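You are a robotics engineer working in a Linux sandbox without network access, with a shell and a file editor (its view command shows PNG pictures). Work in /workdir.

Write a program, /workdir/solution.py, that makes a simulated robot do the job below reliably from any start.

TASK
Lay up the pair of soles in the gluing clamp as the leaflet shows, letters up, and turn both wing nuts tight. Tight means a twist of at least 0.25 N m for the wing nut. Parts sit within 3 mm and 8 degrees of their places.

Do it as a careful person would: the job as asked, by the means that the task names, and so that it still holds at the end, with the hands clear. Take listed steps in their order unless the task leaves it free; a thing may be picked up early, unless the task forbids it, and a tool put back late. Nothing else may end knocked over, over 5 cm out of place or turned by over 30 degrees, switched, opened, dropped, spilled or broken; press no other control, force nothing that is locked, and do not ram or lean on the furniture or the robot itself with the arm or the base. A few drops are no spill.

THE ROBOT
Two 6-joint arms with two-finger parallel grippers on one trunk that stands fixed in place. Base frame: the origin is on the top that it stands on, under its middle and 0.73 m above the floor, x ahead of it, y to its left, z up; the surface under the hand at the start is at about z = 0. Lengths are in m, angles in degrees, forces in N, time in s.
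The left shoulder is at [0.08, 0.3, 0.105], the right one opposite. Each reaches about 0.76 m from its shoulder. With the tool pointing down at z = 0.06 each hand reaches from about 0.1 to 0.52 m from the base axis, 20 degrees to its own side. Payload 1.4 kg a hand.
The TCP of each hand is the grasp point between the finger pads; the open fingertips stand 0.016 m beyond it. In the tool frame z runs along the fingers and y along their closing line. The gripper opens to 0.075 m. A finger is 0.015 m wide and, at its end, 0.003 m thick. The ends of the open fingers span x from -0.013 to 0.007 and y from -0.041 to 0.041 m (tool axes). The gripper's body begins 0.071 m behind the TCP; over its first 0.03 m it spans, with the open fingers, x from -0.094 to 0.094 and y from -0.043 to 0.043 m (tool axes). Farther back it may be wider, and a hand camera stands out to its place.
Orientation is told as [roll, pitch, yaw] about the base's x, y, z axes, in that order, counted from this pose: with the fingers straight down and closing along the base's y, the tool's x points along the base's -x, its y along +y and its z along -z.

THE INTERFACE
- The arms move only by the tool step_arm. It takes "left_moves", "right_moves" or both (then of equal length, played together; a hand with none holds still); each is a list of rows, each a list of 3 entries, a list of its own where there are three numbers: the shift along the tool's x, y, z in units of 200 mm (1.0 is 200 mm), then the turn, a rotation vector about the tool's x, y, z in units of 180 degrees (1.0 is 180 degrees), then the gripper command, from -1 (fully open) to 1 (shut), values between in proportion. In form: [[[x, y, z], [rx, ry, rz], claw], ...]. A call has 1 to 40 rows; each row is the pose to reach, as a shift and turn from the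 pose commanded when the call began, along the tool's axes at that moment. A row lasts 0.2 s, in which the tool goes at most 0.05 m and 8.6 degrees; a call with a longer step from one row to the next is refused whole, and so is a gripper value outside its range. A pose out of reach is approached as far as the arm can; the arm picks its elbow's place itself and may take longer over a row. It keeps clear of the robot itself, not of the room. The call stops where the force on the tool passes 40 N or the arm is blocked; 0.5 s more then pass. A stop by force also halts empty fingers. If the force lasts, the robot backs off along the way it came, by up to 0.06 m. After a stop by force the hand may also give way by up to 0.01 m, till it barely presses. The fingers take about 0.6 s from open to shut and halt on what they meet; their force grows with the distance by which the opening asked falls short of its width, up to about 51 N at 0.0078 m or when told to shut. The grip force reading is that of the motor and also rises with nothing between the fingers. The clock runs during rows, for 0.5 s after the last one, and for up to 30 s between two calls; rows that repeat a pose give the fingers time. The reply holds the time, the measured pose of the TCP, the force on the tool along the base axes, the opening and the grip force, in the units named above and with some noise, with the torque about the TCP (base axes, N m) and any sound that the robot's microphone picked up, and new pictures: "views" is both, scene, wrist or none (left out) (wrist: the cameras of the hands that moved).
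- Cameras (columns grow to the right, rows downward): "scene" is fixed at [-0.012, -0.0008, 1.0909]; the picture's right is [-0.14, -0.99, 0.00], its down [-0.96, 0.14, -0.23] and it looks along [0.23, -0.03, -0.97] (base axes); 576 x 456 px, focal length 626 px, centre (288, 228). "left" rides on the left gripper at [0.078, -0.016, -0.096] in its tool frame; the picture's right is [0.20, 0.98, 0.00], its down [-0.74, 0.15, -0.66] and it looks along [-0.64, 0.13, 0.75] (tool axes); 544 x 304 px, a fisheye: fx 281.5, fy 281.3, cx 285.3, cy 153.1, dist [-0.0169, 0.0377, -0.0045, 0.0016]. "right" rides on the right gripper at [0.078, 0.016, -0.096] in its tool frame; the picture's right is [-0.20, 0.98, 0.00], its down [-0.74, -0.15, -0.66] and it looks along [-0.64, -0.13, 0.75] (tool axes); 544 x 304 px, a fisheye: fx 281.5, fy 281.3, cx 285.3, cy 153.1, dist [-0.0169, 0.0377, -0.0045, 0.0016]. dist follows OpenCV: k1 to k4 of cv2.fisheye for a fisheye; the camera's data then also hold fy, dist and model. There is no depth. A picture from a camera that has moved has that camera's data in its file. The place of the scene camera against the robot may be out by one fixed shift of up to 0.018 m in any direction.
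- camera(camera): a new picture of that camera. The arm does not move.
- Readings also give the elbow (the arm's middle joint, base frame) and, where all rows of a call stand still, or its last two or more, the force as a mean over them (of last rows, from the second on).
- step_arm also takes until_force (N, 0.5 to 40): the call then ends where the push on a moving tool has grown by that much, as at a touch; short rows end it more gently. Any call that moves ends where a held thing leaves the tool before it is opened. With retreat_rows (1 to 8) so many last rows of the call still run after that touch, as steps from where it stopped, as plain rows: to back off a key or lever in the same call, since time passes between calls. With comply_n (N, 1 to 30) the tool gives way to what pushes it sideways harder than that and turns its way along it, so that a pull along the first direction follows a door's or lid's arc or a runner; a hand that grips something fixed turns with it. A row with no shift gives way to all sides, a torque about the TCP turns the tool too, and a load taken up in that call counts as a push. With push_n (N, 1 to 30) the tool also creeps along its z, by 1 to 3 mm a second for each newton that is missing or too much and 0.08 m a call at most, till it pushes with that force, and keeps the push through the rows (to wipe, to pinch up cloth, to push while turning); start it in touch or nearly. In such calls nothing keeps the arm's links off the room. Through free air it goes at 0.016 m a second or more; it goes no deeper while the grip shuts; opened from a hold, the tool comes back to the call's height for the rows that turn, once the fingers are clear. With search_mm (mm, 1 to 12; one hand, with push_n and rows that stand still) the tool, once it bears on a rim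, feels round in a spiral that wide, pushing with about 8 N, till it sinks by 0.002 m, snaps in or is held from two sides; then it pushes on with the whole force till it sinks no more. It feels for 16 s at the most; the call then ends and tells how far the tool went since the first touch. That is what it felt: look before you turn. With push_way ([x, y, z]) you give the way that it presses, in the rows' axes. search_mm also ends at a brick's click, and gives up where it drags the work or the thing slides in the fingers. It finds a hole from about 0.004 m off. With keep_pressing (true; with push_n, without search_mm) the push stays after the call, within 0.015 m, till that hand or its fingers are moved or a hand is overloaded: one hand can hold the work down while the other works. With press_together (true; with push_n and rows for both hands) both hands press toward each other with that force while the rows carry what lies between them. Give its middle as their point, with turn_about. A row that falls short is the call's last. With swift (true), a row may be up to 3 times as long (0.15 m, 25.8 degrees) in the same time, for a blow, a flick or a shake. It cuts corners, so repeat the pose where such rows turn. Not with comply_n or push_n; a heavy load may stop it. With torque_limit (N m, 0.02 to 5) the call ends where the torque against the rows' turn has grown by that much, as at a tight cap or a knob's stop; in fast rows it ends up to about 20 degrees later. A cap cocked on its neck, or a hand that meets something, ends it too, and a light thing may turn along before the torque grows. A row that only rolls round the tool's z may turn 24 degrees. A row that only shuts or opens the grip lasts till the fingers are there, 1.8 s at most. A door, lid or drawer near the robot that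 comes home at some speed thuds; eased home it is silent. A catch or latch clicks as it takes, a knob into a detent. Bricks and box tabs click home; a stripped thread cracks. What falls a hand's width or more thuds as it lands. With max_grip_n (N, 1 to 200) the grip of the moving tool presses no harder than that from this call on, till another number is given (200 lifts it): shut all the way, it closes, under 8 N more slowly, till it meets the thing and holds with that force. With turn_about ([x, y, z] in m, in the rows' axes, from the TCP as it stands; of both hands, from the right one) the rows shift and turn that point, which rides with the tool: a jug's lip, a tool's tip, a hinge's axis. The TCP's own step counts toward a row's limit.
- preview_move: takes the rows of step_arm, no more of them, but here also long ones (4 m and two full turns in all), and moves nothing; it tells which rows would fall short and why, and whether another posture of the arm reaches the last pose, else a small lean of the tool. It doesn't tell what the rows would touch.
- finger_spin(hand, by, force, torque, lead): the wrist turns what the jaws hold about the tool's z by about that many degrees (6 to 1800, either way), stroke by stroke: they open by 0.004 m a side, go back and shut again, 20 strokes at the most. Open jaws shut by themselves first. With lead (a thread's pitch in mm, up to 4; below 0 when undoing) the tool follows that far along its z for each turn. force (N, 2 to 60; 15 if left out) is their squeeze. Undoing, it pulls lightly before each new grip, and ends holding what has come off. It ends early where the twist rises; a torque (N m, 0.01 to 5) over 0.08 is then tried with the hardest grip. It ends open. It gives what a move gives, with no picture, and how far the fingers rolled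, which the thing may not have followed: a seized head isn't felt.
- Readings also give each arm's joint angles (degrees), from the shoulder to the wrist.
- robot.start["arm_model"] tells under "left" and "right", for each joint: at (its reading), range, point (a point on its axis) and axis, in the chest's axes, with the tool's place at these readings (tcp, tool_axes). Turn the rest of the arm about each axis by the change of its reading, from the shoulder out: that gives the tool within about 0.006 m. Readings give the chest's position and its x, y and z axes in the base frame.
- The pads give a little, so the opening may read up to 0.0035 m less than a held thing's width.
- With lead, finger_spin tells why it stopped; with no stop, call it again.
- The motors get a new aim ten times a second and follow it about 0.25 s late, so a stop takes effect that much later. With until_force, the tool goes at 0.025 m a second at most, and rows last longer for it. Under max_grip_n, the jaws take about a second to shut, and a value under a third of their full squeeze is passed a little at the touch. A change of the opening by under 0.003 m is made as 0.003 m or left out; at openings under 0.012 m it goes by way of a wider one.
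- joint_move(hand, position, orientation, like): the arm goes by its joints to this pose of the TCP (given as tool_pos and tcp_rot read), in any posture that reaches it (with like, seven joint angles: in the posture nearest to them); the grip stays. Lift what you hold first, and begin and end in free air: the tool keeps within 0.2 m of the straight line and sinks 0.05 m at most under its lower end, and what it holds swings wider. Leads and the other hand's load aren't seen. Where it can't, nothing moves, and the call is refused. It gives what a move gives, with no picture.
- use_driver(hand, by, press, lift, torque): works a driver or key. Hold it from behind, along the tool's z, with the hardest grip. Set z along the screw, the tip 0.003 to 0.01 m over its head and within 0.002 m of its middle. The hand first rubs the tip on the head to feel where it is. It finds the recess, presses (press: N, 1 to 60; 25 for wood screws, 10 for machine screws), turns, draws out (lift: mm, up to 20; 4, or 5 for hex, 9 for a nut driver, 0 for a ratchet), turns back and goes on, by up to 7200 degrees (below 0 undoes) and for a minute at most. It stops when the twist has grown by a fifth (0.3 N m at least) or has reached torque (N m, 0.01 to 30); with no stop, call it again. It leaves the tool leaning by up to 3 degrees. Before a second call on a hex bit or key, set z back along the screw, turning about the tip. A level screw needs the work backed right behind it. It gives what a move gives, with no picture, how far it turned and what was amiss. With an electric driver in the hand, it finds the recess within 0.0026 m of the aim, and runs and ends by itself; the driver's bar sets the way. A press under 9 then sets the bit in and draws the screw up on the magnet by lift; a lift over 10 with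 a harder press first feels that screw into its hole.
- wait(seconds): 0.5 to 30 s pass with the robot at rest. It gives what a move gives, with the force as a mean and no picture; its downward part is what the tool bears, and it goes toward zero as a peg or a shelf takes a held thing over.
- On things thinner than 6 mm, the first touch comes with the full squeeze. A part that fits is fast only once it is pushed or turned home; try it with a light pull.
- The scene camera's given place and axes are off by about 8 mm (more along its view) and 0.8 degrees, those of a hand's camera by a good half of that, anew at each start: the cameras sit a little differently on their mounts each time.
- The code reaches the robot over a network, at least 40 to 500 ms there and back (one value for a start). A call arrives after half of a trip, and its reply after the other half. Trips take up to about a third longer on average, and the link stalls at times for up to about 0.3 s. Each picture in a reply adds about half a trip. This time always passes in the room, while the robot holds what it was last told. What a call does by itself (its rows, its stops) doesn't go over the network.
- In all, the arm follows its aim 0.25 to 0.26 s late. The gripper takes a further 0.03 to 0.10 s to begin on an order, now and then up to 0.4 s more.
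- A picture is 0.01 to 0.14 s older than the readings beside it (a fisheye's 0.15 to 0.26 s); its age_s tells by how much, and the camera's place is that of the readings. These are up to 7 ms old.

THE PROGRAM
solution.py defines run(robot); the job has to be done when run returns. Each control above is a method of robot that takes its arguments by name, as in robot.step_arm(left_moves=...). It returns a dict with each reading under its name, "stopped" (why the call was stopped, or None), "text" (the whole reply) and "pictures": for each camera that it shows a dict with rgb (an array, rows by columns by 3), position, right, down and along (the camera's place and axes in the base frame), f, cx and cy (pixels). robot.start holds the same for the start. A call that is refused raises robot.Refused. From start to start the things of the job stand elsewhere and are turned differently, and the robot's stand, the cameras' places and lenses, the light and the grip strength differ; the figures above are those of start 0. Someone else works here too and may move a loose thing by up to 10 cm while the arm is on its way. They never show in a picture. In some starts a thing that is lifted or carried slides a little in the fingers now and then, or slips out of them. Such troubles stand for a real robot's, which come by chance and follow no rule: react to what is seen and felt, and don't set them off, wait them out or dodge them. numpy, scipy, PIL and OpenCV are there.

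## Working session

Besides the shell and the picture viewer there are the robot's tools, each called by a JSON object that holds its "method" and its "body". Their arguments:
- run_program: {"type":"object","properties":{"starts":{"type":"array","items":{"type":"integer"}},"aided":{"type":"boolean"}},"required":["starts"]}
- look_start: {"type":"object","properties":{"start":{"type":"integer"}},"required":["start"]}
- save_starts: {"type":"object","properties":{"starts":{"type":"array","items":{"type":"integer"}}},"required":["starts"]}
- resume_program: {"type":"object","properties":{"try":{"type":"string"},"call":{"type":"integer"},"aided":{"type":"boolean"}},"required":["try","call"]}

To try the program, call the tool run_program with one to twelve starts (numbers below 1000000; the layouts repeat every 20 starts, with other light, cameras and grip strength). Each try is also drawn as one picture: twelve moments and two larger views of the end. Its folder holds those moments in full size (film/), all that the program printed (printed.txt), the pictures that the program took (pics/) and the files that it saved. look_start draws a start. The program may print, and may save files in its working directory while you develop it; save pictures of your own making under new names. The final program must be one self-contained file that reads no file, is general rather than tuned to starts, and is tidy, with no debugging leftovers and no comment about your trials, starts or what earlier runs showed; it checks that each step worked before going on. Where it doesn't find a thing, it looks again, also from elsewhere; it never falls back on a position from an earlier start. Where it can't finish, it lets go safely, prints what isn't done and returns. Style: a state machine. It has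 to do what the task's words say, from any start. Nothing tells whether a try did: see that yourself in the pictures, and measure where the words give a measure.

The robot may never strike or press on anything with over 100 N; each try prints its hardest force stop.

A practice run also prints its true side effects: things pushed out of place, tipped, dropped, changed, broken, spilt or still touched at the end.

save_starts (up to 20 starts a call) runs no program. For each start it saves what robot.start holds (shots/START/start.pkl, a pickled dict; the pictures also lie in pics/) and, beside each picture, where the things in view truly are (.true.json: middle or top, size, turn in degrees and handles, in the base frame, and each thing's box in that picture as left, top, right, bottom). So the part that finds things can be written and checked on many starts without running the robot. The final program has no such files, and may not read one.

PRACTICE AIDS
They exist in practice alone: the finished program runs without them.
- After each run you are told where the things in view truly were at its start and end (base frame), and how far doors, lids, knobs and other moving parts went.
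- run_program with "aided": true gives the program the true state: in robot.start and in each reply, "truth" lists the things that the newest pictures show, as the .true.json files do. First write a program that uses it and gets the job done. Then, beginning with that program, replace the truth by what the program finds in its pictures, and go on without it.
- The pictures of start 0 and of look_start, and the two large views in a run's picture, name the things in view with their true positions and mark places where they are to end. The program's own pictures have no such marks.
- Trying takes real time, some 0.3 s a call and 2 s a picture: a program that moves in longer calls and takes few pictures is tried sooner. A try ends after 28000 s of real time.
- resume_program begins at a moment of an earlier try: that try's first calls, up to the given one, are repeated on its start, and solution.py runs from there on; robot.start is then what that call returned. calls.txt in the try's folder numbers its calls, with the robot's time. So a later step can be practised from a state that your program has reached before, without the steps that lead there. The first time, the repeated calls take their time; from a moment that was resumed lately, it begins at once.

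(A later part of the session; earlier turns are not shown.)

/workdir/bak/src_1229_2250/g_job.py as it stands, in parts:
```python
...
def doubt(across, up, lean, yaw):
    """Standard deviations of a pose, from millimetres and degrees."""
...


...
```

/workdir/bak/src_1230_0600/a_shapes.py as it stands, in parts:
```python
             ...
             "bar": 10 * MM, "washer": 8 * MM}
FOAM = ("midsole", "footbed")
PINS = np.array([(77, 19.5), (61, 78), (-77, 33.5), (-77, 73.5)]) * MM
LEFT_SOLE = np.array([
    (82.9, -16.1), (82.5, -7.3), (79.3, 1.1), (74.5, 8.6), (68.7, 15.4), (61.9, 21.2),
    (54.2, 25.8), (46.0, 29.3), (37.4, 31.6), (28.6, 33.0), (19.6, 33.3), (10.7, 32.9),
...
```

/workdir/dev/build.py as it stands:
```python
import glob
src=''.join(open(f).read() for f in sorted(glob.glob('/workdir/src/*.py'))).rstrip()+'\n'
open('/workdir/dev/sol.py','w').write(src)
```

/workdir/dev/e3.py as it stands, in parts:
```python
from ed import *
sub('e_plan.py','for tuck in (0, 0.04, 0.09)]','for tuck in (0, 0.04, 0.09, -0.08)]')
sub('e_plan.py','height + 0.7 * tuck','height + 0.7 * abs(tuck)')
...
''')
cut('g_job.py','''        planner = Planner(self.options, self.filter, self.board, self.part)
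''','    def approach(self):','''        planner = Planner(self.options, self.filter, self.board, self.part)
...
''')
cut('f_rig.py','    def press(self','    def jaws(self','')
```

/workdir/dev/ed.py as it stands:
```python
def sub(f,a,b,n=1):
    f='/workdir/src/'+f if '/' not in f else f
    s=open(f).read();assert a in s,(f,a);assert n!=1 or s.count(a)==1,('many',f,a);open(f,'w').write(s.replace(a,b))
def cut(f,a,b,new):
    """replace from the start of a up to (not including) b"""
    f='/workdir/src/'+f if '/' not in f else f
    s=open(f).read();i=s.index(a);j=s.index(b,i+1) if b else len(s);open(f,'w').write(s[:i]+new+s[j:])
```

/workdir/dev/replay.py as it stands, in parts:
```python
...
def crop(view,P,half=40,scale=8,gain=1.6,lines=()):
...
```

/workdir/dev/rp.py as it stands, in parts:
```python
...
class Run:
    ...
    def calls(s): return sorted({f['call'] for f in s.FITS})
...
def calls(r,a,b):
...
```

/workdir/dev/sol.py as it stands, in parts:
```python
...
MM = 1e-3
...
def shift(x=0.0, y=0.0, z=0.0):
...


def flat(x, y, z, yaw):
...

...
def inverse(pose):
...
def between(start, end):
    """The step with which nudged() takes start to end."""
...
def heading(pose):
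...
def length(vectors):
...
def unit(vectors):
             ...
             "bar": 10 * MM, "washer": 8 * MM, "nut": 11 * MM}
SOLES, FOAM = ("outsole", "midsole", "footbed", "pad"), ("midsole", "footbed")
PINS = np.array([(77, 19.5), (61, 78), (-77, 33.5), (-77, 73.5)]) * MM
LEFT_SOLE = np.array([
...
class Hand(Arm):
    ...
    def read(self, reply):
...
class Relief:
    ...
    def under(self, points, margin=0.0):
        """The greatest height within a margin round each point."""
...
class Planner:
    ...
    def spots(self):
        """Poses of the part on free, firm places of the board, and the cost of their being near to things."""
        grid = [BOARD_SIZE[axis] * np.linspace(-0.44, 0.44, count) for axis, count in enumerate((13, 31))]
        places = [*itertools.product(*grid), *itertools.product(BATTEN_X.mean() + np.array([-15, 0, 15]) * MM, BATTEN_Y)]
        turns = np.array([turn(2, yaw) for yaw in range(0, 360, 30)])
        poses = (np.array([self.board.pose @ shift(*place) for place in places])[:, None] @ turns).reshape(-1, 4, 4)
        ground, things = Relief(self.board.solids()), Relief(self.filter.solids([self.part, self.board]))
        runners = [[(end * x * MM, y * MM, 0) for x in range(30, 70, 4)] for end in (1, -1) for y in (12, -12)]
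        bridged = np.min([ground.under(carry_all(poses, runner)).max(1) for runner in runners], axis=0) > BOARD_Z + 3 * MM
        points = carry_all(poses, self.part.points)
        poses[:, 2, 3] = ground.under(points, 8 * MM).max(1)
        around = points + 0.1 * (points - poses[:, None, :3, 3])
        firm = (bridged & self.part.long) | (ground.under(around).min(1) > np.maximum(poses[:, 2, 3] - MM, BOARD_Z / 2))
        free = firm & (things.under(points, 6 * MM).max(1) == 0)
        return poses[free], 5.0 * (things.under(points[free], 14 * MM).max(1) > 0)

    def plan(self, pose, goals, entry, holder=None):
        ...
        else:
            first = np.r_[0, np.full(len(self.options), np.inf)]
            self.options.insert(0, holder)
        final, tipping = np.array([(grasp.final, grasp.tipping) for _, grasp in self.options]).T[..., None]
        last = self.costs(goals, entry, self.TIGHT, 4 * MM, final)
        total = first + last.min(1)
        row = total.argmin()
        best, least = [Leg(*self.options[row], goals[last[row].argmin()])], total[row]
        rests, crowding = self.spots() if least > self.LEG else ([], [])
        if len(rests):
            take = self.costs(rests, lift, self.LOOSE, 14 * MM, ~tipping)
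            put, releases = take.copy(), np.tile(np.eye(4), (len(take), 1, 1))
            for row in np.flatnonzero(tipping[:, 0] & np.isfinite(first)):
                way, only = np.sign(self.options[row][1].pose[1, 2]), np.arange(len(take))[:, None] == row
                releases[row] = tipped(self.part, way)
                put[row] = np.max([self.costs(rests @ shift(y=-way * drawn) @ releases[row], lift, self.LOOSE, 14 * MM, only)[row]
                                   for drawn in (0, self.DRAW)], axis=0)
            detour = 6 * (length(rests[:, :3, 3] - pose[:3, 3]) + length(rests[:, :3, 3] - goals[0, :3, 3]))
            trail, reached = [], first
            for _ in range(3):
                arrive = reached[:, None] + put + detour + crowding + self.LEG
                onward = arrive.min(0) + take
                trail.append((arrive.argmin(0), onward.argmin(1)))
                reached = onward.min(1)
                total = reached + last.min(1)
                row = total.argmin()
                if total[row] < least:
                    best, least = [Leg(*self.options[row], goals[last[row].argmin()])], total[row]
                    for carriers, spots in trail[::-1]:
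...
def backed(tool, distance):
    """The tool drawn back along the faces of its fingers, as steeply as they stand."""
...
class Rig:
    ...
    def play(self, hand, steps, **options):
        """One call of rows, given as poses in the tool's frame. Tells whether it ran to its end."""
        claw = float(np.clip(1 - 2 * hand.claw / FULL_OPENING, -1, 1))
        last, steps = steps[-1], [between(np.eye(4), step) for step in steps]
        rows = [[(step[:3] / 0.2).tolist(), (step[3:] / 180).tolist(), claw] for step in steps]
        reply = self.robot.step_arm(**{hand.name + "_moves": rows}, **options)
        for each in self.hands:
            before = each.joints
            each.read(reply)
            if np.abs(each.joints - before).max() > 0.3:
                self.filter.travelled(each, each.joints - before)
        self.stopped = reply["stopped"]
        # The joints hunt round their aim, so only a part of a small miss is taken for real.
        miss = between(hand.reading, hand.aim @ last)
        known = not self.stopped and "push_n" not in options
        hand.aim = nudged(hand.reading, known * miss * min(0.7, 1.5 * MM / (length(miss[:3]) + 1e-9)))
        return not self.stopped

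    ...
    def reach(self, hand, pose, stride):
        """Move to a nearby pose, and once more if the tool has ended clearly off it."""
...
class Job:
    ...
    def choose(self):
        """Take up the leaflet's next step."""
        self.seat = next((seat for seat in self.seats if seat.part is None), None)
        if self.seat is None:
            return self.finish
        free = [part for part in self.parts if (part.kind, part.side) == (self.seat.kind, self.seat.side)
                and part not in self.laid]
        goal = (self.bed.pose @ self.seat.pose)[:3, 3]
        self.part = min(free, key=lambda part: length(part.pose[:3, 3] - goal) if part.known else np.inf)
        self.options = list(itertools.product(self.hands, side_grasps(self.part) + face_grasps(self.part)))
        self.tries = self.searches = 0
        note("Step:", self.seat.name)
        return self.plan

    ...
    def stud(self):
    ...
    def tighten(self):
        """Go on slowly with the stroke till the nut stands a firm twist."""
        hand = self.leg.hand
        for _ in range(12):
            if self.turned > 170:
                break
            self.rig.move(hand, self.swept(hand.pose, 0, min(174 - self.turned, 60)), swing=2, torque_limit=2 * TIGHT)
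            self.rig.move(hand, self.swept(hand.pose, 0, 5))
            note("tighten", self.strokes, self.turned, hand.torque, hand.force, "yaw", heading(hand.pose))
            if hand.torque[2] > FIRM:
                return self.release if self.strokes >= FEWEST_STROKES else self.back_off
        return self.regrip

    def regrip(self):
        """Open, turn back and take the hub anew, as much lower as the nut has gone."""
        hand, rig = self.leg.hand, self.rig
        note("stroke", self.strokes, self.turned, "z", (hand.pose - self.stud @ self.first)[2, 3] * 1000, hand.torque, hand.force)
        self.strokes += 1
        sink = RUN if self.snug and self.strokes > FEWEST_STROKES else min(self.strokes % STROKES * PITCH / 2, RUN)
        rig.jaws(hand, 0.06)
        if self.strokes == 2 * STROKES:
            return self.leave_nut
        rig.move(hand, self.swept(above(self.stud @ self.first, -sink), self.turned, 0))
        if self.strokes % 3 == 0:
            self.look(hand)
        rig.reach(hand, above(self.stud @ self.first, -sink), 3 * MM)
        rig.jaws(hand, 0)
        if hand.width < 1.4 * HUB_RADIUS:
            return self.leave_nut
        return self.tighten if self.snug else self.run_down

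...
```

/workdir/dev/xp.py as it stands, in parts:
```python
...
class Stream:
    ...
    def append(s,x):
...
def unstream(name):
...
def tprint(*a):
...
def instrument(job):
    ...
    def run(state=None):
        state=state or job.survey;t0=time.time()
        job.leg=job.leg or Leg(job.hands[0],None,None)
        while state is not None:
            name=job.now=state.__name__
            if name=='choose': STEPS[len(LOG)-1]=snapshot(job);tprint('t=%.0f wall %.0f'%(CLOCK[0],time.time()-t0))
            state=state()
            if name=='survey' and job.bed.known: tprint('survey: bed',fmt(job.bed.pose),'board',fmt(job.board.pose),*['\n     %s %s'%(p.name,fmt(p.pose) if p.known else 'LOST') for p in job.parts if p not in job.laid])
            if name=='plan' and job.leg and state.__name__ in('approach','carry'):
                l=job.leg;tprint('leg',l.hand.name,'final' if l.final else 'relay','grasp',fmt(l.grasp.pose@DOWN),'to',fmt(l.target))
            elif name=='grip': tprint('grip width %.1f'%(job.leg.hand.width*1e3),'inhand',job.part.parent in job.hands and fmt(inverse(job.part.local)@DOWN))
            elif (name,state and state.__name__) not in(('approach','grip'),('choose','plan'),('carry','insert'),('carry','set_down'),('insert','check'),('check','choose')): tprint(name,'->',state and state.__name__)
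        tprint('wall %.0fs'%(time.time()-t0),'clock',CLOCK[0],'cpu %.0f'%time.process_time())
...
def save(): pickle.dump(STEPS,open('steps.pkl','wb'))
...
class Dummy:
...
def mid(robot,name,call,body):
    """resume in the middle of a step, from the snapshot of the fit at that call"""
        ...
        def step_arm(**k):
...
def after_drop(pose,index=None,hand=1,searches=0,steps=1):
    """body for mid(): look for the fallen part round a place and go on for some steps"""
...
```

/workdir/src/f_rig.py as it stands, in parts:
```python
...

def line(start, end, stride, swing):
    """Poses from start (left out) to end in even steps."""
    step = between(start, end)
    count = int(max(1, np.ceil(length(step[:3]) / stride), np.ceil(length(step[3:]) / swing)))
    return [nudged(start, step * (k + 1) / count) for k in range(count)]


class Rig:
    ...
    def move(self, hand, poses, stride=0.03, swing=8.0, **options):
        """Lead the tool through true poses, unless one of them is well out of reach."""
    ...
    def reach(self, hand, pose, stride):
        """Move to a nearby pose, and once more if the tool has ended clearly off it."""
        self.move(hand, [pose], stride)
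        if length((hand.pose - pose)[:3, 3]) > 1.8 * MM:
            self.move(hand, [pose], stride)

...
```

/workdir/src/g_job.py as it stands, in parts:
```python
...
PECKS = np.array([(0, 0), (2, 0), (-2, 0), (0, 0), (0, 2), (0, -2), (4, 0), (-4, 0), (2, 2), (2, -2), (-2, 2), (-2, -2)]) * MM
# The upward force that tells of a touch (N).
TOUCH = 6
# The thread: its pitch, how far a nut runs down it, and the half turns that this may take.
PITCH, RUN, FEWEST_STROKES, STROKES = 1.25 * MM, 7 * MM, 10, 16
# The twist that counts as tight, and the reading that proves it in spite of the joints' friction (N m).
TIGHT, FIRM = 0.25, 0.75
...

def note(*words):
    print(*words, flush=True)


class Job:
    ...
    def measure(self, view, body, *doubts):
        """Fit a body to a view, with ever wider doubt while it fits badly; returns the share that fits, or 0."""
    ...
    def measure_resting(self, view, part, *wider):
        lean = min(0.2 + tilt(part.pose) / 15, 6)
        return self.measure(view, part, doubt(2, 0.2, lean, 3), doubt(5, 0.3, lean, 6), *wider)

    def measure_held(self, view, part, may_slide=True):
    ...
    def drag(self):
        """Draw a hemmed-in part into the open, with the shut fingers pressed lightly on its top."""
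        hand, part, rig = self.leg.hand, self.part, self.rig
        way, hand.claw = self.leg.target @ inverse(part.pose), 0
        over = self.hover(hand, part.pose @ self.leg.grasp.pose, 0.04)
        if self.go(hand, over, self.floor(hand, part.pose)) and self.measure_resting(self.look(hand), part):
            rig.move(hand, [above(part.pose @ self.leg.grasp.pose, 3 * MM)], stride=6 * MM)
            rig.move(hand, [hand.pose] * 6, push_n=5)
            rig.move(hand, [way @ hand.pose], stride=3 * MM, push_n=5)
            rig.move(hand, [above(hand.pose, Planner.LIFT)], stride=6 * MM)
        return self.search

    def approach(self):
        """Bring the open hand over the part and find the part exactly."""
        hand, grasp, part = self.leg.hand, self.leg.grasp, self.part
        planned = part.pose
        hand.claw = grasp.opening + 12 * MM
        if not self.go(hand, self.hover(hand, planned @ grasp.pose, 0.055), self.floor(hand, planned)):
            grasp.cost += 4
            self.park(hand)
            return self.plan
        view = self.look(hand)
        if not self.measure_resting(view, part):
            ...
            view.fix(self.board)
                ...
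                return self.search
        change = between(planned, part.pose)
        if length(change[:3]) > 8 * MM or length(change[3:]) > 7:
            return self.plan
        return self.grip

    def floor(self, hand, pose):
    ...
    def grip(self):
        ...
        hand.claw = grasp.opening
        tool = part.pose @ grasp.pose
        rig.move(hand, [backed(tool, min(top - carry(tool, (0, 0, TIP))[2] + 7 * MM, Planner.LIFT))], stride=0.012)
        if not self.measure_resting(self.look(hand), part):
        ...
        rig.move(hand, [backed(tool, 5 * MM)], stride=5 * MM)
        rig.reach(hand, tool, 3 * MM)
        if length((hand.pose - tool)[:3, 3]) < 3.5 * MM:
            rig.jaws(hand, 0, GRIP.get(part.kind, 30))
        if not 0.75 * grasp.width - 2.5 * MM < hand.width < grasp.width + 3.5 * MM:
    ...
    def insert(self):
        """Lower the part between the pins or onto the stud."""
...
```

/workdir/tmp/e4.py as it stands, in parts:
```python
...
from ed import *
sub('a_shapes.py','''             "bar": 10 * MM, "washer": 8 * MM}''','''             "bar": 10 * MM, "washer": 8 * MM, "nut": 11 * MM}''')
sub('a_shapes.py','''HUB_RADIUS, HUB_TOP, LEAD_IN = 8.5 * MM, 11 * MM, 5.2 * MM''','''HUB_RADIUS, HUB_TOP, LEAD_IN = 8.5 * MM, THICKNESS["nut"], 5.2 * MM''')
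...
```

```bash
cd /workdir; grep -v "fit bed" runs/031_start205/trace.txt | grep -v "^     " | cut -c1-150 | awk '!/cand/ || (++n%4==0)' | head -120; cd dev; python3 -c "
from rp import *
r=Run('031_start205');calls(r,186,222)"
```

```text
[177] ## Step: left footbed
[182]    cand left footbed q0.66 (288.8 -17.4 27.5 | yaw 5.4 tilt 0.0)
[186]    cand left footbed q0.69 (286.8 -17.7 27.5 | yaw 5.4 tilt 0.0)
[186]    cand left footbed q0.65 (294.8 -14.8 18.4 | yaw 4.4 tilt 0.2)
[186]    cand left footbed q0.62 (294.9 -14.8 18.4 | yaw 4.4 tilt 0.2)
[186] search -> plan
[186] ## No way found to carry the left footbed
[186] plan -> drag
[188]  fit left footbed q0.90 n49 d0.6mm 0.3deg (294.1 -14.5 19.6 | yaw 6.2 tilt 16.3)
[192] drag -> search
[201]    cand left footbed q0.98 (292.4 -11.5 16.9 | yaw 5.6 tilt 11.4)
[201] search -> plan
[201] ## No way found to carry the left footbed
[201] plan -> drag
[203]  fit left footbed q0.89 n35 d0.4mm 0.2deg (292.3 -11.9 16.6 | yaw 5.7 tilt 10.5)
[207] drag -> search
[207] search -> survey
[240] survey: bed (285.0 -121.4 10.6 | yaw -1.0 tilt 0.2) board (334.5 -121.5 -0.7 | yaw -0.9 tilt 0.1) 
[240] survey -> plan
[240] leg right final grasp (-18.0 3.6 18.0 | yaw 4.0 tilt 0.0) to (285.9 -69.5 36.5 | yaw -1.0 tilt 0.2)
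[242]  fit left footbed q0.71 n49 d3.6mm 0.6deg (285.7 -10.8 17.7 | yaw 3.8 tilt 0.4)
[242]  fit left footbed q0.73 n49 d3.6mm 0.6deg (285.7 -10.9 17.7 | yaw 3.8 tilt 0.4)
[244]  fit left footbed q0.55 n53 d2.0mm 0.3deg (287.8 -11.3 17.5 | yaw 3.5 tilt 0.5)
[244]  fit left footbed q0.55 n53 d2.1mm 0.3deg (287.8 -11.3 17.5 | yaw 3.5 tilt 0.5)
[247] STOP stopped in row 4 (right hand): the force on the tool passed its limit at 42 N (the readings are from after the stop); the commanded pose is
[247] ## The fingers did not close well on the left footbed
[249] grip width 60.7 inhand False
[258]    cand left footbed q1.00 (288.1 -13.1 17.5 | yaw 7.9 tilt 10.5)
[258] search -> plan
[258] ## No way found to carry the left footbed
[258] plan -> drag
[261]  fit left footbed q0.92 n36 d0.6mm 0.3deg (288.7 -13.0 17.3 | yaw 7.7 tilt 10.7)
[265] drag -> search
[274]    cand left footbed q0.90 (283.5 -10.2 16.7 | yaw 5.6 tilt 10.3)
[274] search -> plan
[274] leg left final grasp (-32.8 2.4 18.8 | yaw -175.2 tilt 10.0) to (287.8 -70.3 36.5 | yaw -1.1 tilt 0.3)
[276]  fit left footbed q0.73 n41 d0.3mm 0.2deg (283.8 -10.2 16.7 | yaw 5.7 tilt 10.2)
[278]  fit left footbed q0.67 n43 d0.3mm 0.2deg (284.2 -10.0 16.6 | yaw 5.7 tilt 10.0)
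[278]  fit left footbed q0.67 n43 d0.4mm 0.2deg (284.2 -10.0 16.6 | yaw 5.6 tilt 10.1)
[282] STOP stopped in row 1 (left hand): the force on the tool passed its limit at 40 N (the readings are from after the stop); the commanded pose is 
[282] ## The fingers did not close well on the left footbed
[284] grip width 60.7 inhand False
[284] search -> survey
[318] survey: bed (285.4 -121.9 10.6 | yaw -1.2 tilt 0.3) board (334.3 -121.7 -0.7 | yaw -0.9 tilt 0.2) 
[318] survey -> plan
[318] leg left final grasp (-24.0 3.1 18.0 | yaw 4.8 tilt 0.0) to (286.5 -70.0 36.4 | yaw -1.2 tilt 0.3)
[321]  fit left footbed q0.63 n46 d3.7mm 1.6deg (282.7 -4.8 17.7 | yaw 3.9 tilt 0.4)
[321]  fit left footbed q0.68 n47 d3.8mm 1.7deg (282.8 -4.8 17.4 | yaw 3.8 tilt 0.4)
[323]  fit left footbed q0.62 n52 d1.3mm 1.2deg (283.6 -5.5 17.2 | yaw 2.8 tilt 0.7)
[323]  fit left footbed q0.63 n51 d1.4mm 1.1deg (283.7 -5.4 17.0 | yaw 2.8 tilt 0.6)
[326] ## The fingers did not close well on the left footbed
[328] grip width 61.3 inhand False
[337] search -> plan
[337] leg right final grasp (-15.2 3.8 18.8 | yaw 4.0 tilt 10.0) to (287.6 -70.9 36.5 | yaw -1.2 tilt 0.3)
[340]  fit left footbed q1.00 n52 d1.5mm 0.3deg (280.8 4.8 16.3 | yaw -0.2 tilt 4.5)
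[342]  fit left footbed q0.96 n56 d0.4mm 0.2deg (280.8 4.5 16.0 | yaw -0.2 tilt 4.4)
[347]  fit left footbed q0.71 n24 d0.8mm 1.9deg (281.8 4.1 34.2 | yaw 0.5 tilt 5.6)
[347]  fit left footbed q1.00 n22 d3.5mm 3.3deg (281.6 4.5 31.4 | yaw 1.3 tilt 6.3)
[347] grip width 46.9 inhand (-14.6 4.0 22.5 | yaw 2.6 tilt 13.1)
[349]  fit left footbed q1.00 n23 d0.4mm 0.4deg seat(0.5 0.9 33.2 | yaw 0.0 tilt 0.8)
[351]  fit left footbed q1.00 n22 d0.1mm 0.2deg seat(0.4 1.0 28.8 | yaw 0.1 tilt 0.4)
[360]  fit left footbed q1.00 n24 d0.5mm 0.4deg seat(0.6 -0.1 -0.0 | yaw -0.3 tilt 0.5)
[363]  fit left footbed q1.00 n55 d0.9mm 0.1deg seat(0.9 0.0 0.0 | yaw -0.4 tilt 0.0)
[363] t=781 wall 431
[363] choose -> finish
[365] ## Not done: right footbed, left pad, right pad, toe bar, heel bar, toe washer, heel washer, toe nut, heel nut
[365] finish -> None
[365] wall 435s clock 789.8 cpu 102
186 camera
187 l 21 [-40.6   5.2  41.1] [   0.1    0.2 -113.3] 1.00 {} p [298.2  -5.9  87.2] F [1.2, -3.5, -0.3] T [0.0, 0.0, -0.05] w 0.0 35.6 
188 camera
189 l 8 [-0.4 -0.8 37.7] [-0.2 -0.2 -0.2] 1.00 {} p [299.9  -7.7  50.4] F [-1.2, 2.0, 0.1] T [0.02, -0.01, -0.01] w 0.0 35.6 
190 l 7 [ 0.1 -0.3 -0.7] [ 0.3 -0.   0.2] 1.00 {'push_n': 5} p [299.5  -7.5  44.6] F [-4.2, 4.4, 2.9] T [-0.02, -0.08, 0.02] w 0.0 35.6 
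191 l 8 [18.1 10.3  0.4] [-0.  0. -0.] 1.00 {'push_n': 5} p [291.4  -4.4  41.5] F [2.5, 0.1, 5.8] T [-0.09, -0.07, 0.01] w 0.0 36.1 
192 l 5 [ -0.7  -0.7 -20. ] [ 0. -0. -0.] 1.00 {} p [283.9   3.2  56.9] F [0.2, -0.3, -1.5] T [0.04, -0.03, 0.0] w 0.0 35.9 
193 l 6 [  0.5   1.  -70.5] [-0.3  0.2  0. ] 1.00 {} p [283.3   3.4 129.7] F [-1.6, 3.3, -1.0] T [-0.01, -0.07, 0.01] w 0.0 36.1 
194 l 11 [-3.7  3.8  0.2] [ 0.5  0.2 53.4] -1.00 {} p [286.2   6.9 129.8] F [-2.5, 3.2, -2.2] T [0.01, -0.02, 0.0] w 0.0747 0.1 
195 camera
196 l 12 [  1.4 -35.8   1.2] [ -0.2   0.3 -59.9] -1.00 {} p [256.  -14.1 127.6] F [3.1, -3.6, 2.4] T [0.04, -0.01, -0.06] w 0.0747 0.1 
197 camera
198 l 12 [13.9 95.   1.8] [-0.  -0.2 59.7] -1.00 {} p [230.5  78.7 126.1] F [1.8, -2.3, 1.0] T [0.02, 0.02, 0.01] w 0.0747 0.0 
199 camera
200 l 12 [-90.4  36.   -2.7] [-0.4 -0.3 60. ] -1.00 {} p [314.7  29.2 129.8] F [-1.5, 2.0, -1.2] T [-0.01, -0.01, 0.03] w 0.0747 0.0 
201 camera
202 l 22 [-36.4  -2.4  45.2] [  -0.1    0.2 -113.2] 1.00 {} p [298.6  -3.1  84.2] F [3.9, -5.0, 1.9] T [0.04, 0.04, -0.03] w 0.0 39.1 
203 camera
204 l 8 [ 0.  -1.4 37.4] [ 0.  -0.2 -0.2] 1.00 {} p [298.2  -4.8  47.1] F [0.3, -0.7, 1.3] T [0.03, 0.0, 0.0] w 0.0 39.1 
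205 l 7 [ 0.1  0.2 -0.5] [0.  0.2 0.2] 1.00 {'push_n': 5} p [297.5  -5.7  41.4] F [2.0, -0.3, 7.9] T [0.01, -0.05, 0.0] w 0.0 39.3 
206 l 8 [18.1 10.3  0.5] [-0.  0. -0.] 1.00 {'push_n': 5} p [291.8  -3.2  41.1] F [5.5, -0.5, 7.7] T [-0.06, -0.03, -0.07] w 0.0 39.2 
207 l 5 [ -0.8  -0.8 -20. ] [-0. -0. -0.] 1.00 {} p [281.8   4.6  58.1] F [-0.1, 1.1, -1.2] T [-0.01, -0.04, 0.02] w 0.0 39.5 
208 l 24 [-110.3  300.7  -87.8] [ 0.1 -7.8  0.1] -1.00 {} p [387.3 305.2 146.8] F [-5.0, -0.1, -1.7] T [-0.01, -0.03, -0.03] w 0.0748 0.0 
209 camera
210 l 12 [ 10.5 169.6  -2. ] [-1.6 -2.3 -9.9] -1.00 {} p [376.9 475.9 145.9] F [1.2, 0.3, 0.7] T [0.03, 0.01, -0.03] w 0.0748 0.1 
211 camera
212 l 10 [144.6  34.3 -24. ] [ 0.2 10.1 -0.1] -1.00 {} p [226.1 482.9 144.1] F [2.6, 1.9, 1.8] T [0.0, -0.04, 0.03] w 0.0748 0.0 
213 camera
214 l 12 [  38.5 -165.1    1.2] [-0.1  0.3 10. ] -1.00 {} p [219.1 314.2 143.9] F [1.5, 0.6, 1.2] T [0.0, -0.04, 0.0] w 0.0748 0.1 
215 camera
216 l 13 [  -1.4 -169.1    0. ] [-0.3 -0.1 19.9] -1.00 {} p [220.7 144.3 145.2] F [-1.8, 1.0, 0.4] T [0.0, 0.0, -0.01] w 0.0748 0.0 
217 camera
218 l 12 [-52.1 -23.3  -0.7] [-0.2 -0.2 70. ] -1.00 {} p [263.5 104.9 145.7] F [-1.4, 3.0, -1.7] T [-0.02, -0.02, 0.01] w 0.0748 0.1 
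219 camera
220 l 9 [-129.7    1.    -1.9] [-2.1 -3.7  0.1] -1.00 {} p [265.8 -24.7 148.1] F [-1.2, 3.2, -2.2] T [-0.04, -0.01, 0.01] w 0.0748 0.2 
221 camera
222 l 15 [150.5 118.1  -4.6] [ -9.8  -8.7 -69.4] -1.00 {} p [381.8 127.  146.3] F [-0.2, -0.3, 0.8] T [0.03, 0.02, 0.03] w 0.0748 0.1 
```

View /workdir/runs/031_start205/film.png

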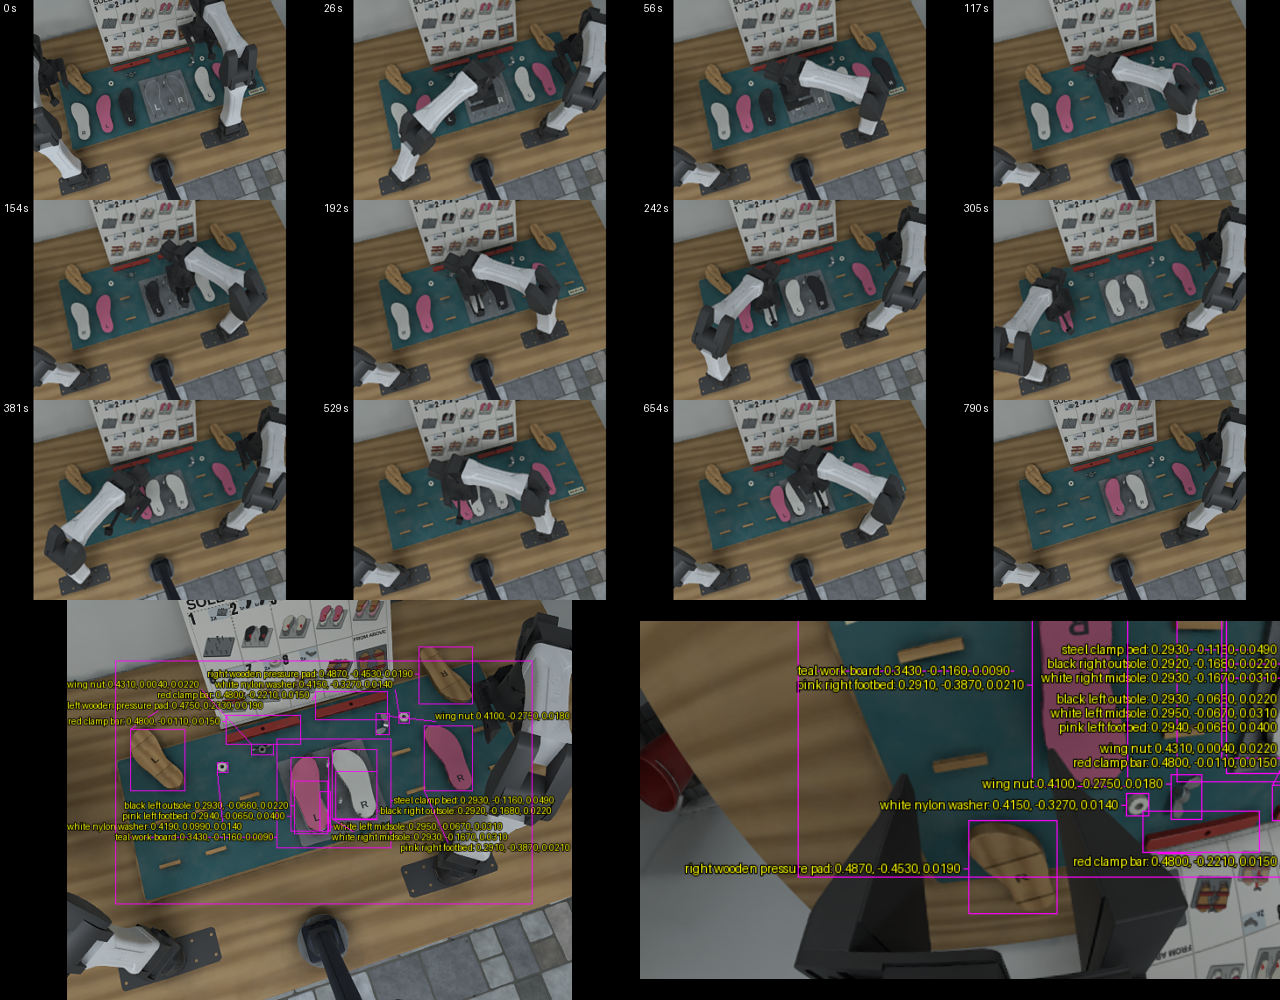

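```bash
cd /workdir/dev; python3 - <<'E'
from ed import *
sub('g_job.py','''        return self.measure(view, part, doubt(2, 0.2, lean, 3), doubt(5, 0.3, lean, 6), *wider)
''','''        wide = doubt(5, 3, 7, 6) if self.searches else doubt(5, 0.3, lean, 6)
        return self.measure(view, part, doubt(2, 0.2, lean, 3), wide, *wider)
''')
sub('g_job.py','''        change = between(planned, part.pose)
        if length(change[:3]) > 8 * MM or length(change[3:]) > 7:
            return self.plan
        return self.grip
''','''        return self.grip if alike(planned, part.pose) else self.plan
''')
sub('g_job.py','''            return self.search
        tool = part.pose @ grasp.pose
        rig.move(hand, [backed(tool, 5 * MM)], stride=5 * MM)
''','''            return self.search
        if not alike(planned, part.pose):
            return self.plan
        tool = part.pose @ grasp.pose
        rig.move(hand, [backed(tool, 5 * MM)], stride=5 * MM)
''')
sub('g_job.py','''        tool = part.pose @ grasp.pose
        rig.move(hand, [backed(tool, min(''','''        planned, tool = part.pose, part.pose @ grasp.pose
        rig.move(hand, [backed(tool, min(''')
sub('g_job.py','''def note(*words):''','''def alike(planned, seen):
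    """Whether a plan for one pose of a part still holds for another."""
    change = between(planned, seen)
    return length(change[:3]) < 8 * MM and length(change[3:]) < 7


def note(*words):''')
sub('g_job.py','''        way, hand.claw = self.leg.target @ inverse(part.pose), 0
''','''        way, hand.claw = (self.leg.target - part.pose)[:3, 3], 0
''')
sub('g_job.py','''            rig.move(hand, [way @ hand.pose], stride=3 * MM, push_n=5)
''','''            rig.move(hand, [shift(*way + DRAG_LAG * unit(way)) @ hand.pose], stride=3 * MM, push_n=5)
''')
sub('g_job.py','''# The thread: its''','''# The soft arm falls short by this much when it drags something.
DRAG_LAG = 16 * MM
# The thread: its''')
sub('f_rig.py','''        """Move to a nearby pose, and once more if the tool has ended clearly off it."""
        self.move(hand, [pose], stride)
        if length((hand.pose - pose)[:3, 3]) > 1.8 * MM:''','''        """Move to a nearby pose, and once more if the tool has ended clearly off it in free air."""
        self.move(hand, [pose], stride)
        if length((hand.pose - pose)[:3, 3]) > 1.8 * MM and hand.force[2] < TOUCH:''')
sub('g_job.py','''# The upward force that tells of a touch (N).
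TOUCH = 6
''','')
sub('f_rig.py','''def line(start''','''# The upward force that tells of a touch (N).
TOUCH = 6


def line(start''')
E
python3 build.py; cat > ../solution.py <<'E'
import os; os.environ['OMP_NUM_THREADS']=os.environ['OPENBLAS_NUM_THREADS']='1'
import sys; sys.path.insert(0,'/workdir/dev')
from xp import *
def run(robot): mid(robot,'030_start205',177,after_drop(flat(.29,-.01,.02,0),hand=0))
E
python3 -c "
from rp import *
r=Run('031_start205');calls(r,243,249);calls(r,277,284)"
```

```text
243 r 5 [ 1.7 -5.1 42. ] [-0.2  0.2  0.7] -0.63 {} p [269.2   1.9  53.5] F [0.9, 2.4, 1.3] T [-0.08, -0.02, -0.01] w 0.0607 0.0 
244 camera
245 r 3 [-1.4  0.3  9.5] [0.1 0.1 0.4] -0.63 {} p [268.7   1.7  50.5] F [0.2, 0.7, 15.1] T [-0.53, -0.07, 0.05] w 0.0607 0.0 
246 r 5 [-1.3  0.7 11.3] [ 0.  -0.1  0.2] -0.63 {} p [266.8   0.1  45.5] F [3.1, 3.4, 35.9] T [-1.37, -0.14, 0.25] w 0.0606 0.0 
247 r 4 [-3.3  2.1  6.4] [-0.  -0.5 -0. ] -0.63 {} p [267.9   1.6  51.4] F [1.0, 2.1, 16.0] T [-0.63, -0.1, 0.08] w 0.0606 0.1 stopped in row 4 (right hand): the force on the tool passed its limit at 42 N (the readings are from after the stop); the commanded pose is now the measured one
248 r 2 [0. 0. 0.] [0. 0. 0.] -0.63 {'max_grip_n': 200} p [267.8   1.6  51.5] F [1.5, 1.5, 12.6] T [-0.41, -0.04, 0.08] w 0.0606 0.0 
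249 r 4 [ -0.    0.5 -20.2] [-0. -0. -0.] -0.63 {} p [267.7   1.   65.1] F [1.7, 2.5, 1.6] T [-0.03, 0.03, -0.01] w 0.0607 0.0 
277 l 4 [-3.3 -6.6 34.7] [-0.2  0.1 -0.2] -0.63 {} p [255.6  -1.8  55.5] F [-0.9, -0.5, 1.3] T [-0.05, 0.05, 0.0] w 0.0607 0.1 
278 camera
279 l 4 [-0.3 -0.6 12.1] [ 0.2 -0.1 -0.2] -0.63 {} p [257.2  -2.7  46.8] F [-3.0, 2.2, 8.3] T [-0.25, 0.0, -0.1] w 0.0606 0.0 
280 l 4 [-0.9 -0.9  7.5] [ 0.2 -0.2  0. ] -0.63 {} p [257.7  -2.7  43.8] F [-9.1, 6.2, 20.5] T [-0.66, 0.0, -0.25] w 0.0604 0.0 
281 l 3 [-0.9 -0.8  4.7] [ 0.3 -0.4  0. ] -0.63 {} p [258.1  -2.6  40.3] F [-10.6, 7.3, 26.0] T [-0.86, 0.0, -0.3] w 0.0603 0.0 
282 l 2 [0. 0. 0.] [0. 0. 0.] 1.00 {'max_grip_n': 16} p [265.3 -25.1  45.3] F [-1.6, 0.0, 3.7] T [-0.01, 0.02, 0.01] w 0.0019 0.0 stopped in row 1 (left hand): the force on the tool passed its limit at 40 N (the readings are from after the stop); the commanded pose is now the measured one
283 l 2 [0. 0. 0.] [0. 0. 0.] -0.63 {'max_grip_n': 200} p [263.8  -9.8  43.8] F [-2.7, 4.1, 6.6] T [0.05, 0.02, -0.1] w 0.0603 0.1 
284 l 4 [  3.3  -1.4 -19.8] [ 0.4  0.1 -0. ] -0.63 {} p [263.4 -14.8  61. ] F [0.9, -0.1, -1.5] T [0.02, -0.01, 0.05] w 0.0607 0.0 
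```

{"method": "resume_program", "body": {"try": "030_start205", "call": 177}}

```text
start 205: the program ran to its end; ended at 433 s after 51 calls; force stops 0; side effects: none; picture: runs/032_start205/film.png
truly, at the start (base frame, m): steel clamp bed middle [0.293, -0.116, 0.049], turned -90.0 degrees; black left outsole middle [0.291, 0.058, 0.021], turned -3.0 degrees; white left midsole middle [0.291, -0.292, 0.022], turned 2.0 degrees; pink left footbed middle [0.291, 0.156, 0.021], turned -2.0 degrees; left wooden pressure pad middle [0.475, 0.233, 0.019], turned 27.0 degrees; black right outsole middle [0.291, -0.485, 0.021], turned 3.0 degrees; white right midsole middle [0.291, 0.257, 0.022], turned -2.0 degrees; pink right footbed middle [0.291, -0.387, 0.021], turned 2.0 degrees; right wooden pressure pad middle [0.487, -0.453, 0.019], turned -167.0 degrees; red clamp bar middle [0.48, -0.011, 0.015], turned -90.0 degrees; white nylon washer middle [0.415, -0.327, 0.014], turned -47.0 degrees; red clamp bar middle [0.48, -0.221, 0.015], turned -90.0 degrees; white nylon washer middle [0.419, 0.099, 0.014], turned -97.0 degrees; wing nut middle [0.431, 0.004, 0.022], turned -90.0 degrees; wing nut middle [0.412, -0.276, 0.019], turned 147.0 degrees; teal work board middle [0.343, -0.116, 0.009], turned -90.0 degrees
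truly, at the end (base frame, m): steel clamp bed middle [0.293, -0.116, 0.049], turned -90.0 degrees; black left outsole middle [0.292, -0.064, 0.022], turned 0.0 degrees; white left midsole middle [0.292, -0.065, 0.031], turned 0.0 degrees; pink left footbed middle [0.293, -0.065, 0.04], turned 1.0 degrees; left wooden pressure pad middle [0.475, 0.233, 0.019], turned 27.0 degrees; black right outsole middle [0.292, -0.168, 0.022], turned -1.0 degrees; white right midsole middle [0.293, -0.166, 0.031], turned 0.0 degrees; pink right footbed middle [0.291, -0.387, 0.021], turned 2.0 degrees; right wooden pressure pad middle [0.487, -0.453, 0.019], turned -167.0 degrees; red clamp bar middle [0.48, -0.011, 0.015], turned -90.0 degrees; white nylon washer middle [0.415, -0.327, 0.014], turned -47.0 degrees; red clamp bar middle [0.48, -0.221, 0.015], turned -90.0 degrees; white nylon washer middle [0.419, 0.099, 0.014], turned -97.0 degrees; wing nut middle [0.431, 0.004, 0.022], turned -90.0 degrees; wing nut middle [0.41, -0.275, 0.018], turned 147.0 degrees; teal work board middle [0.343, -0.116, 0.009], turned -90.0 degrees
[186] No way found to carry the left footbed
[228] Not done: right footbed, left pad, right pad, toe bar, heel bar, toe washer, heel washer, toe nut, heel nut
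```

```bash
cd /workdir/dev; export OMP_NUM_THREADS=1 OPENBLAS_NUM_THREADS=1; cat > gripf.py <<'E'
from xp import *
import re,sys
for d in sorted(glob.glob('/workdir/runs/%s*'%sys.argv[1])):
    L=unstream(d+'/log.pkl');out=[]
    T=open(d+'/trace.txt').read()
    gs=[int(m) for m in re.findall(r'\[(\d+)\] grip width',T)]
    for g in gs:
        i=next((i for i in range(g,g-8,-1) if L[i][0]=='step_arm' and 'max_grip_n' in L[i][1] and list(L[i][1].values())[0][-1][2]==1),None)
        if i is None: out.append('x');continue
        h='right' if 'right_moves' in L[i][1] else 'left'
        c=next(j for j in range(i,0,-1) if L[j][0]=='camera')
        f=[L[j][2].get(h+'_mean force',L[j][2][h+'_contact_force'])[2] for j in range(c+1,i+1)]
        if max(f)>6: out.append('%d:'%i+'/'.join('%.0f'%x for x in f))
    print(d[-12:],len(gs),' '.join(out));del L
E
python3 gripf.py 028; python3 gripf.py 030
```

```text
028_start101 15 
028_start104 1 
028_start106 18 x
028_start110 16 
028_start111 18 x
028_start112 17 
028_start113 17 
028_start114 17 75:1/5/4/6
028_start116 10 
028_start117 21 x
028_start118 17 
028_start119 16 
030_start200 33 x x x 311:0/9/12/2
030_start201 6 
030_start202 16 
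030_start203 29 
030_start205 6 
030_start206 23 x 494:1/13/15/10 x
030_start207 13 x x x x
030_start208 13 x x x x x x x
030_start209 22 
030_start210 9 
030_start211 32 x x x x x x
030_start212 27 x 581:1/22/24/21
```

```bash
cd /workdir; grep -h -B6 "did not close" runs/028_start1{06,11,17}/trace.txt | cut -c1-160; cd dev;  python3 - <<'E'
from ed import *
sub('g_job.py','''        rig.reach(hand, tool, 3 * MM)
        if length((hand.pose - tool)[:3, 3]) < 3.5 * MM:
''','''        if hand.force[2] < TOUCH:
            rig.reach(hand, tool, 3 * MM)
        if length((hand.pose - tool)[:3, 3]) < 3.5 * MM and hand.force[2] < 2.5 * TOUCH:
''')
E
python3 build.py
```

```text
(no output)
```

```bash
cd /workdir; ls start0/pics tmp | head -60; python3 -c "
from PIL import Image
im=Image.open('shots/0/pics/000_scene.png');print(im.size)
im.crop((150,0,430,130)).resize((1400,650),Image.LANCZOS).save('tmp/a.png')"
```

```text
start0/pics:
000_left.json
000_left.png
000_right.json
000_right.png
000_scene.json
000_scene.png

tmp:
021_start20.pkl
021_start20_f.pkl
021_start21.pkl
021_start21_f.pkl
021_start29.pkl
021_start29_f.pkl
021_start35.pkl
021_start35_f.pkl
021_start38.pkl
021_start38_f.pkl
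021_start39.pkl
021_start39_f.pkl
a.png
b.py
e.py
e1.py
e2.py
e3.py
e4.py
e5.py
e6.py
e7.py
mem.txt
nutviews.pkl
o1
o2
p0.txt
p1.txt
prof
sc0.png
sc1.png
sc2.png
sc3.png
sc4.png
t.py
t1.py
(576, 456)
```

View /workdir/tmp/a.png

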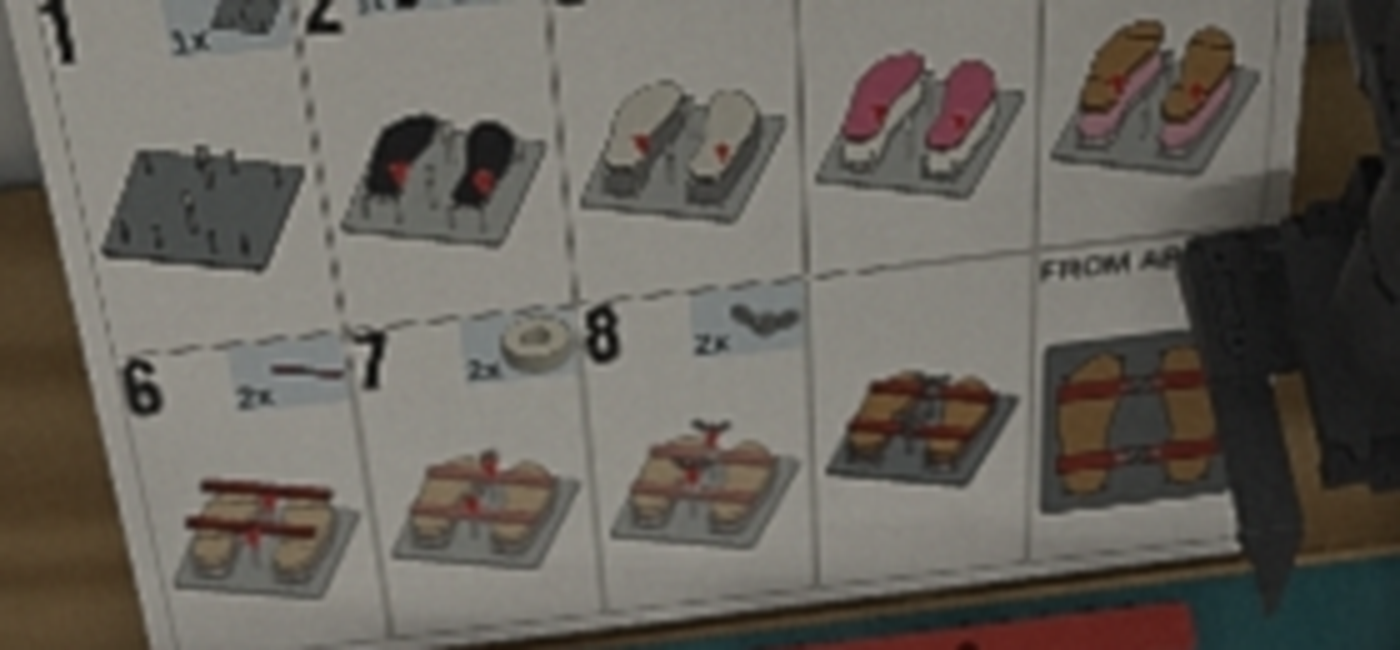

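```bash
cd /workdir/dev; python3 - <<'E'
from ed import *
sub('e_plan.py','''        """Poses of the part on free, firm places of the board, and the cost of their being near to things."""''',
'''        """Poses of the part on free, firm places of the board, and their costs; soles are best laid on battens."""''')
sub('e_plan.py','''        return poses[free], 5.0 * (things.under(points[free], 14 * MM).max(1) > 0)
''','''        near = things.under(points[free], 14 * MM).max(1) > 0
        return poses[free], 5.0 * near + 7.0 * (self.part.kind in GLUED) * ~bridged[free]
''')
sub('e_plan.py','rests, crowding = self.spots()','rests, drawbacks = self.spots()')
sub('e_plan.py','detour + crowding + self.LEG','detour + drawbacks + self.LEG')
sub('a_shapes.py','''SOLES, FOAM = ("outsole", "midsole", "footbed", "pad"), ("midsole", "footbed")
''','''FOAM = ("midsole", "footbed")
GLUED = ("outsole", *FOAM)
SOLES = (*GLUED, "pad")
''')
sub('g_job.py','''            note("tighten", self.strokes, self.turned, hand.torque, hand.force, "yaw", heading(hand.pose))
''','')
sub('g_job.py','''        note("stroke", self.strokes, self.turned, "z", (hand.pose - self.stud @ self.first)[2, 3] * 1000, hand.torque, hand.force)
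''','')
sub('g_job.py','''        note("Step:", self.seat.name)
''','')
sub('f_rig.py','''        reply = self.robot.step_arm(**{hand.name + "_moves": rows}, **options)
''','''        try:
            reply = self.robot.step_arm(**{hand.name + "_moves": rows}, **options)
        except self.robot.Refused as refusal:
            self.stopped = str(refusal)
            return False
''')
sub('/workdir/dev/xp.py','''            state=state()
''','''            if name=='regrip': h=job.leg.hand;tprint('## stroke',job.strokes,'%.0f z %.1f'%(job.turned,(h.pose-job.stud@job.first)[2,3]*1e3),h.torque,h.force)
            state=state()
            if name=='choose' and job.seat: tprint('## Step:',job.seat.name)
            if name=='tighten': h=job.leg.hand;tprint('## tighten',job.strokes,'%.0f'%job.turned,h.torque,h.force)
''')
sub('/workdir/dev/xp.py',"('insert','check'),","('insert','check'),('run_down','regrip'),('regrip','run_down'),")
E
python3 build.py; awk 'length>120{print FILENAME":"FNR": "length": "$0}' ../src/*.py; python3 -m pyflakes sol.py 2>&1 | head; python3 -m pycodestyle --version
```

```text
../src/e_plan.py:152: 121:         places = [*itertools.product(*grid), *itertools.product(BATTEN_X.mean() + np.array([-15, 0, 15]) * MM, BATTEN_Y)]
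../src/e_plan.py:157: 122:         bridged = np.min([ground.under(carry_all(poses, runner)).max(1) for runner in runners], axis=0) > BOARD_Z + 3 * MM
../src/e_plan.py:189: 130:                 put[row] = np.max([self.costs(rests @ shift(y=-way * drawn) @ releases[row], lift, self.LOOSE, 14 * MM, only)[row]
../src/e_plan.py:219: 122:                     if hand.room(stages @ tool).min() > 4 and self.relief.gap(stages @ tool, shut, 4 * MM).min() > 2 * MM:
../src/g_job.py:10: 126: PECKS = np.array([(0, 0), (2, 0), (-2, 0), (0, 0), (0, 2), (0, -2), (4, 0), (-4, 0), (2, 2), (2, -2), (-2, 2), (-2, -2)]) * MM
../src/g_job.py:424: 121:         return self.leg.hand.width > 0.6 * self.leg.grasp.width - 2 * MM and "left the tool" not in str(self.rig.stopped)
../src/g_job.py:526: 123:         self.let_go(self.bed, self.bed.pose @ seat.pose @ turn(2, heading(inverse(self.bed.pose @ seat.pose) @ part.pose)),
../src/g_job.py:593: 130:             if self.likeliest(view, bar, [self.bed.pose @ level @ change for change in changes], doubt(0.6, 0.15, 0.15, 1), 0.45):
python3.13: No module named pyflakes
python3.13: No module named pycodestyle
```

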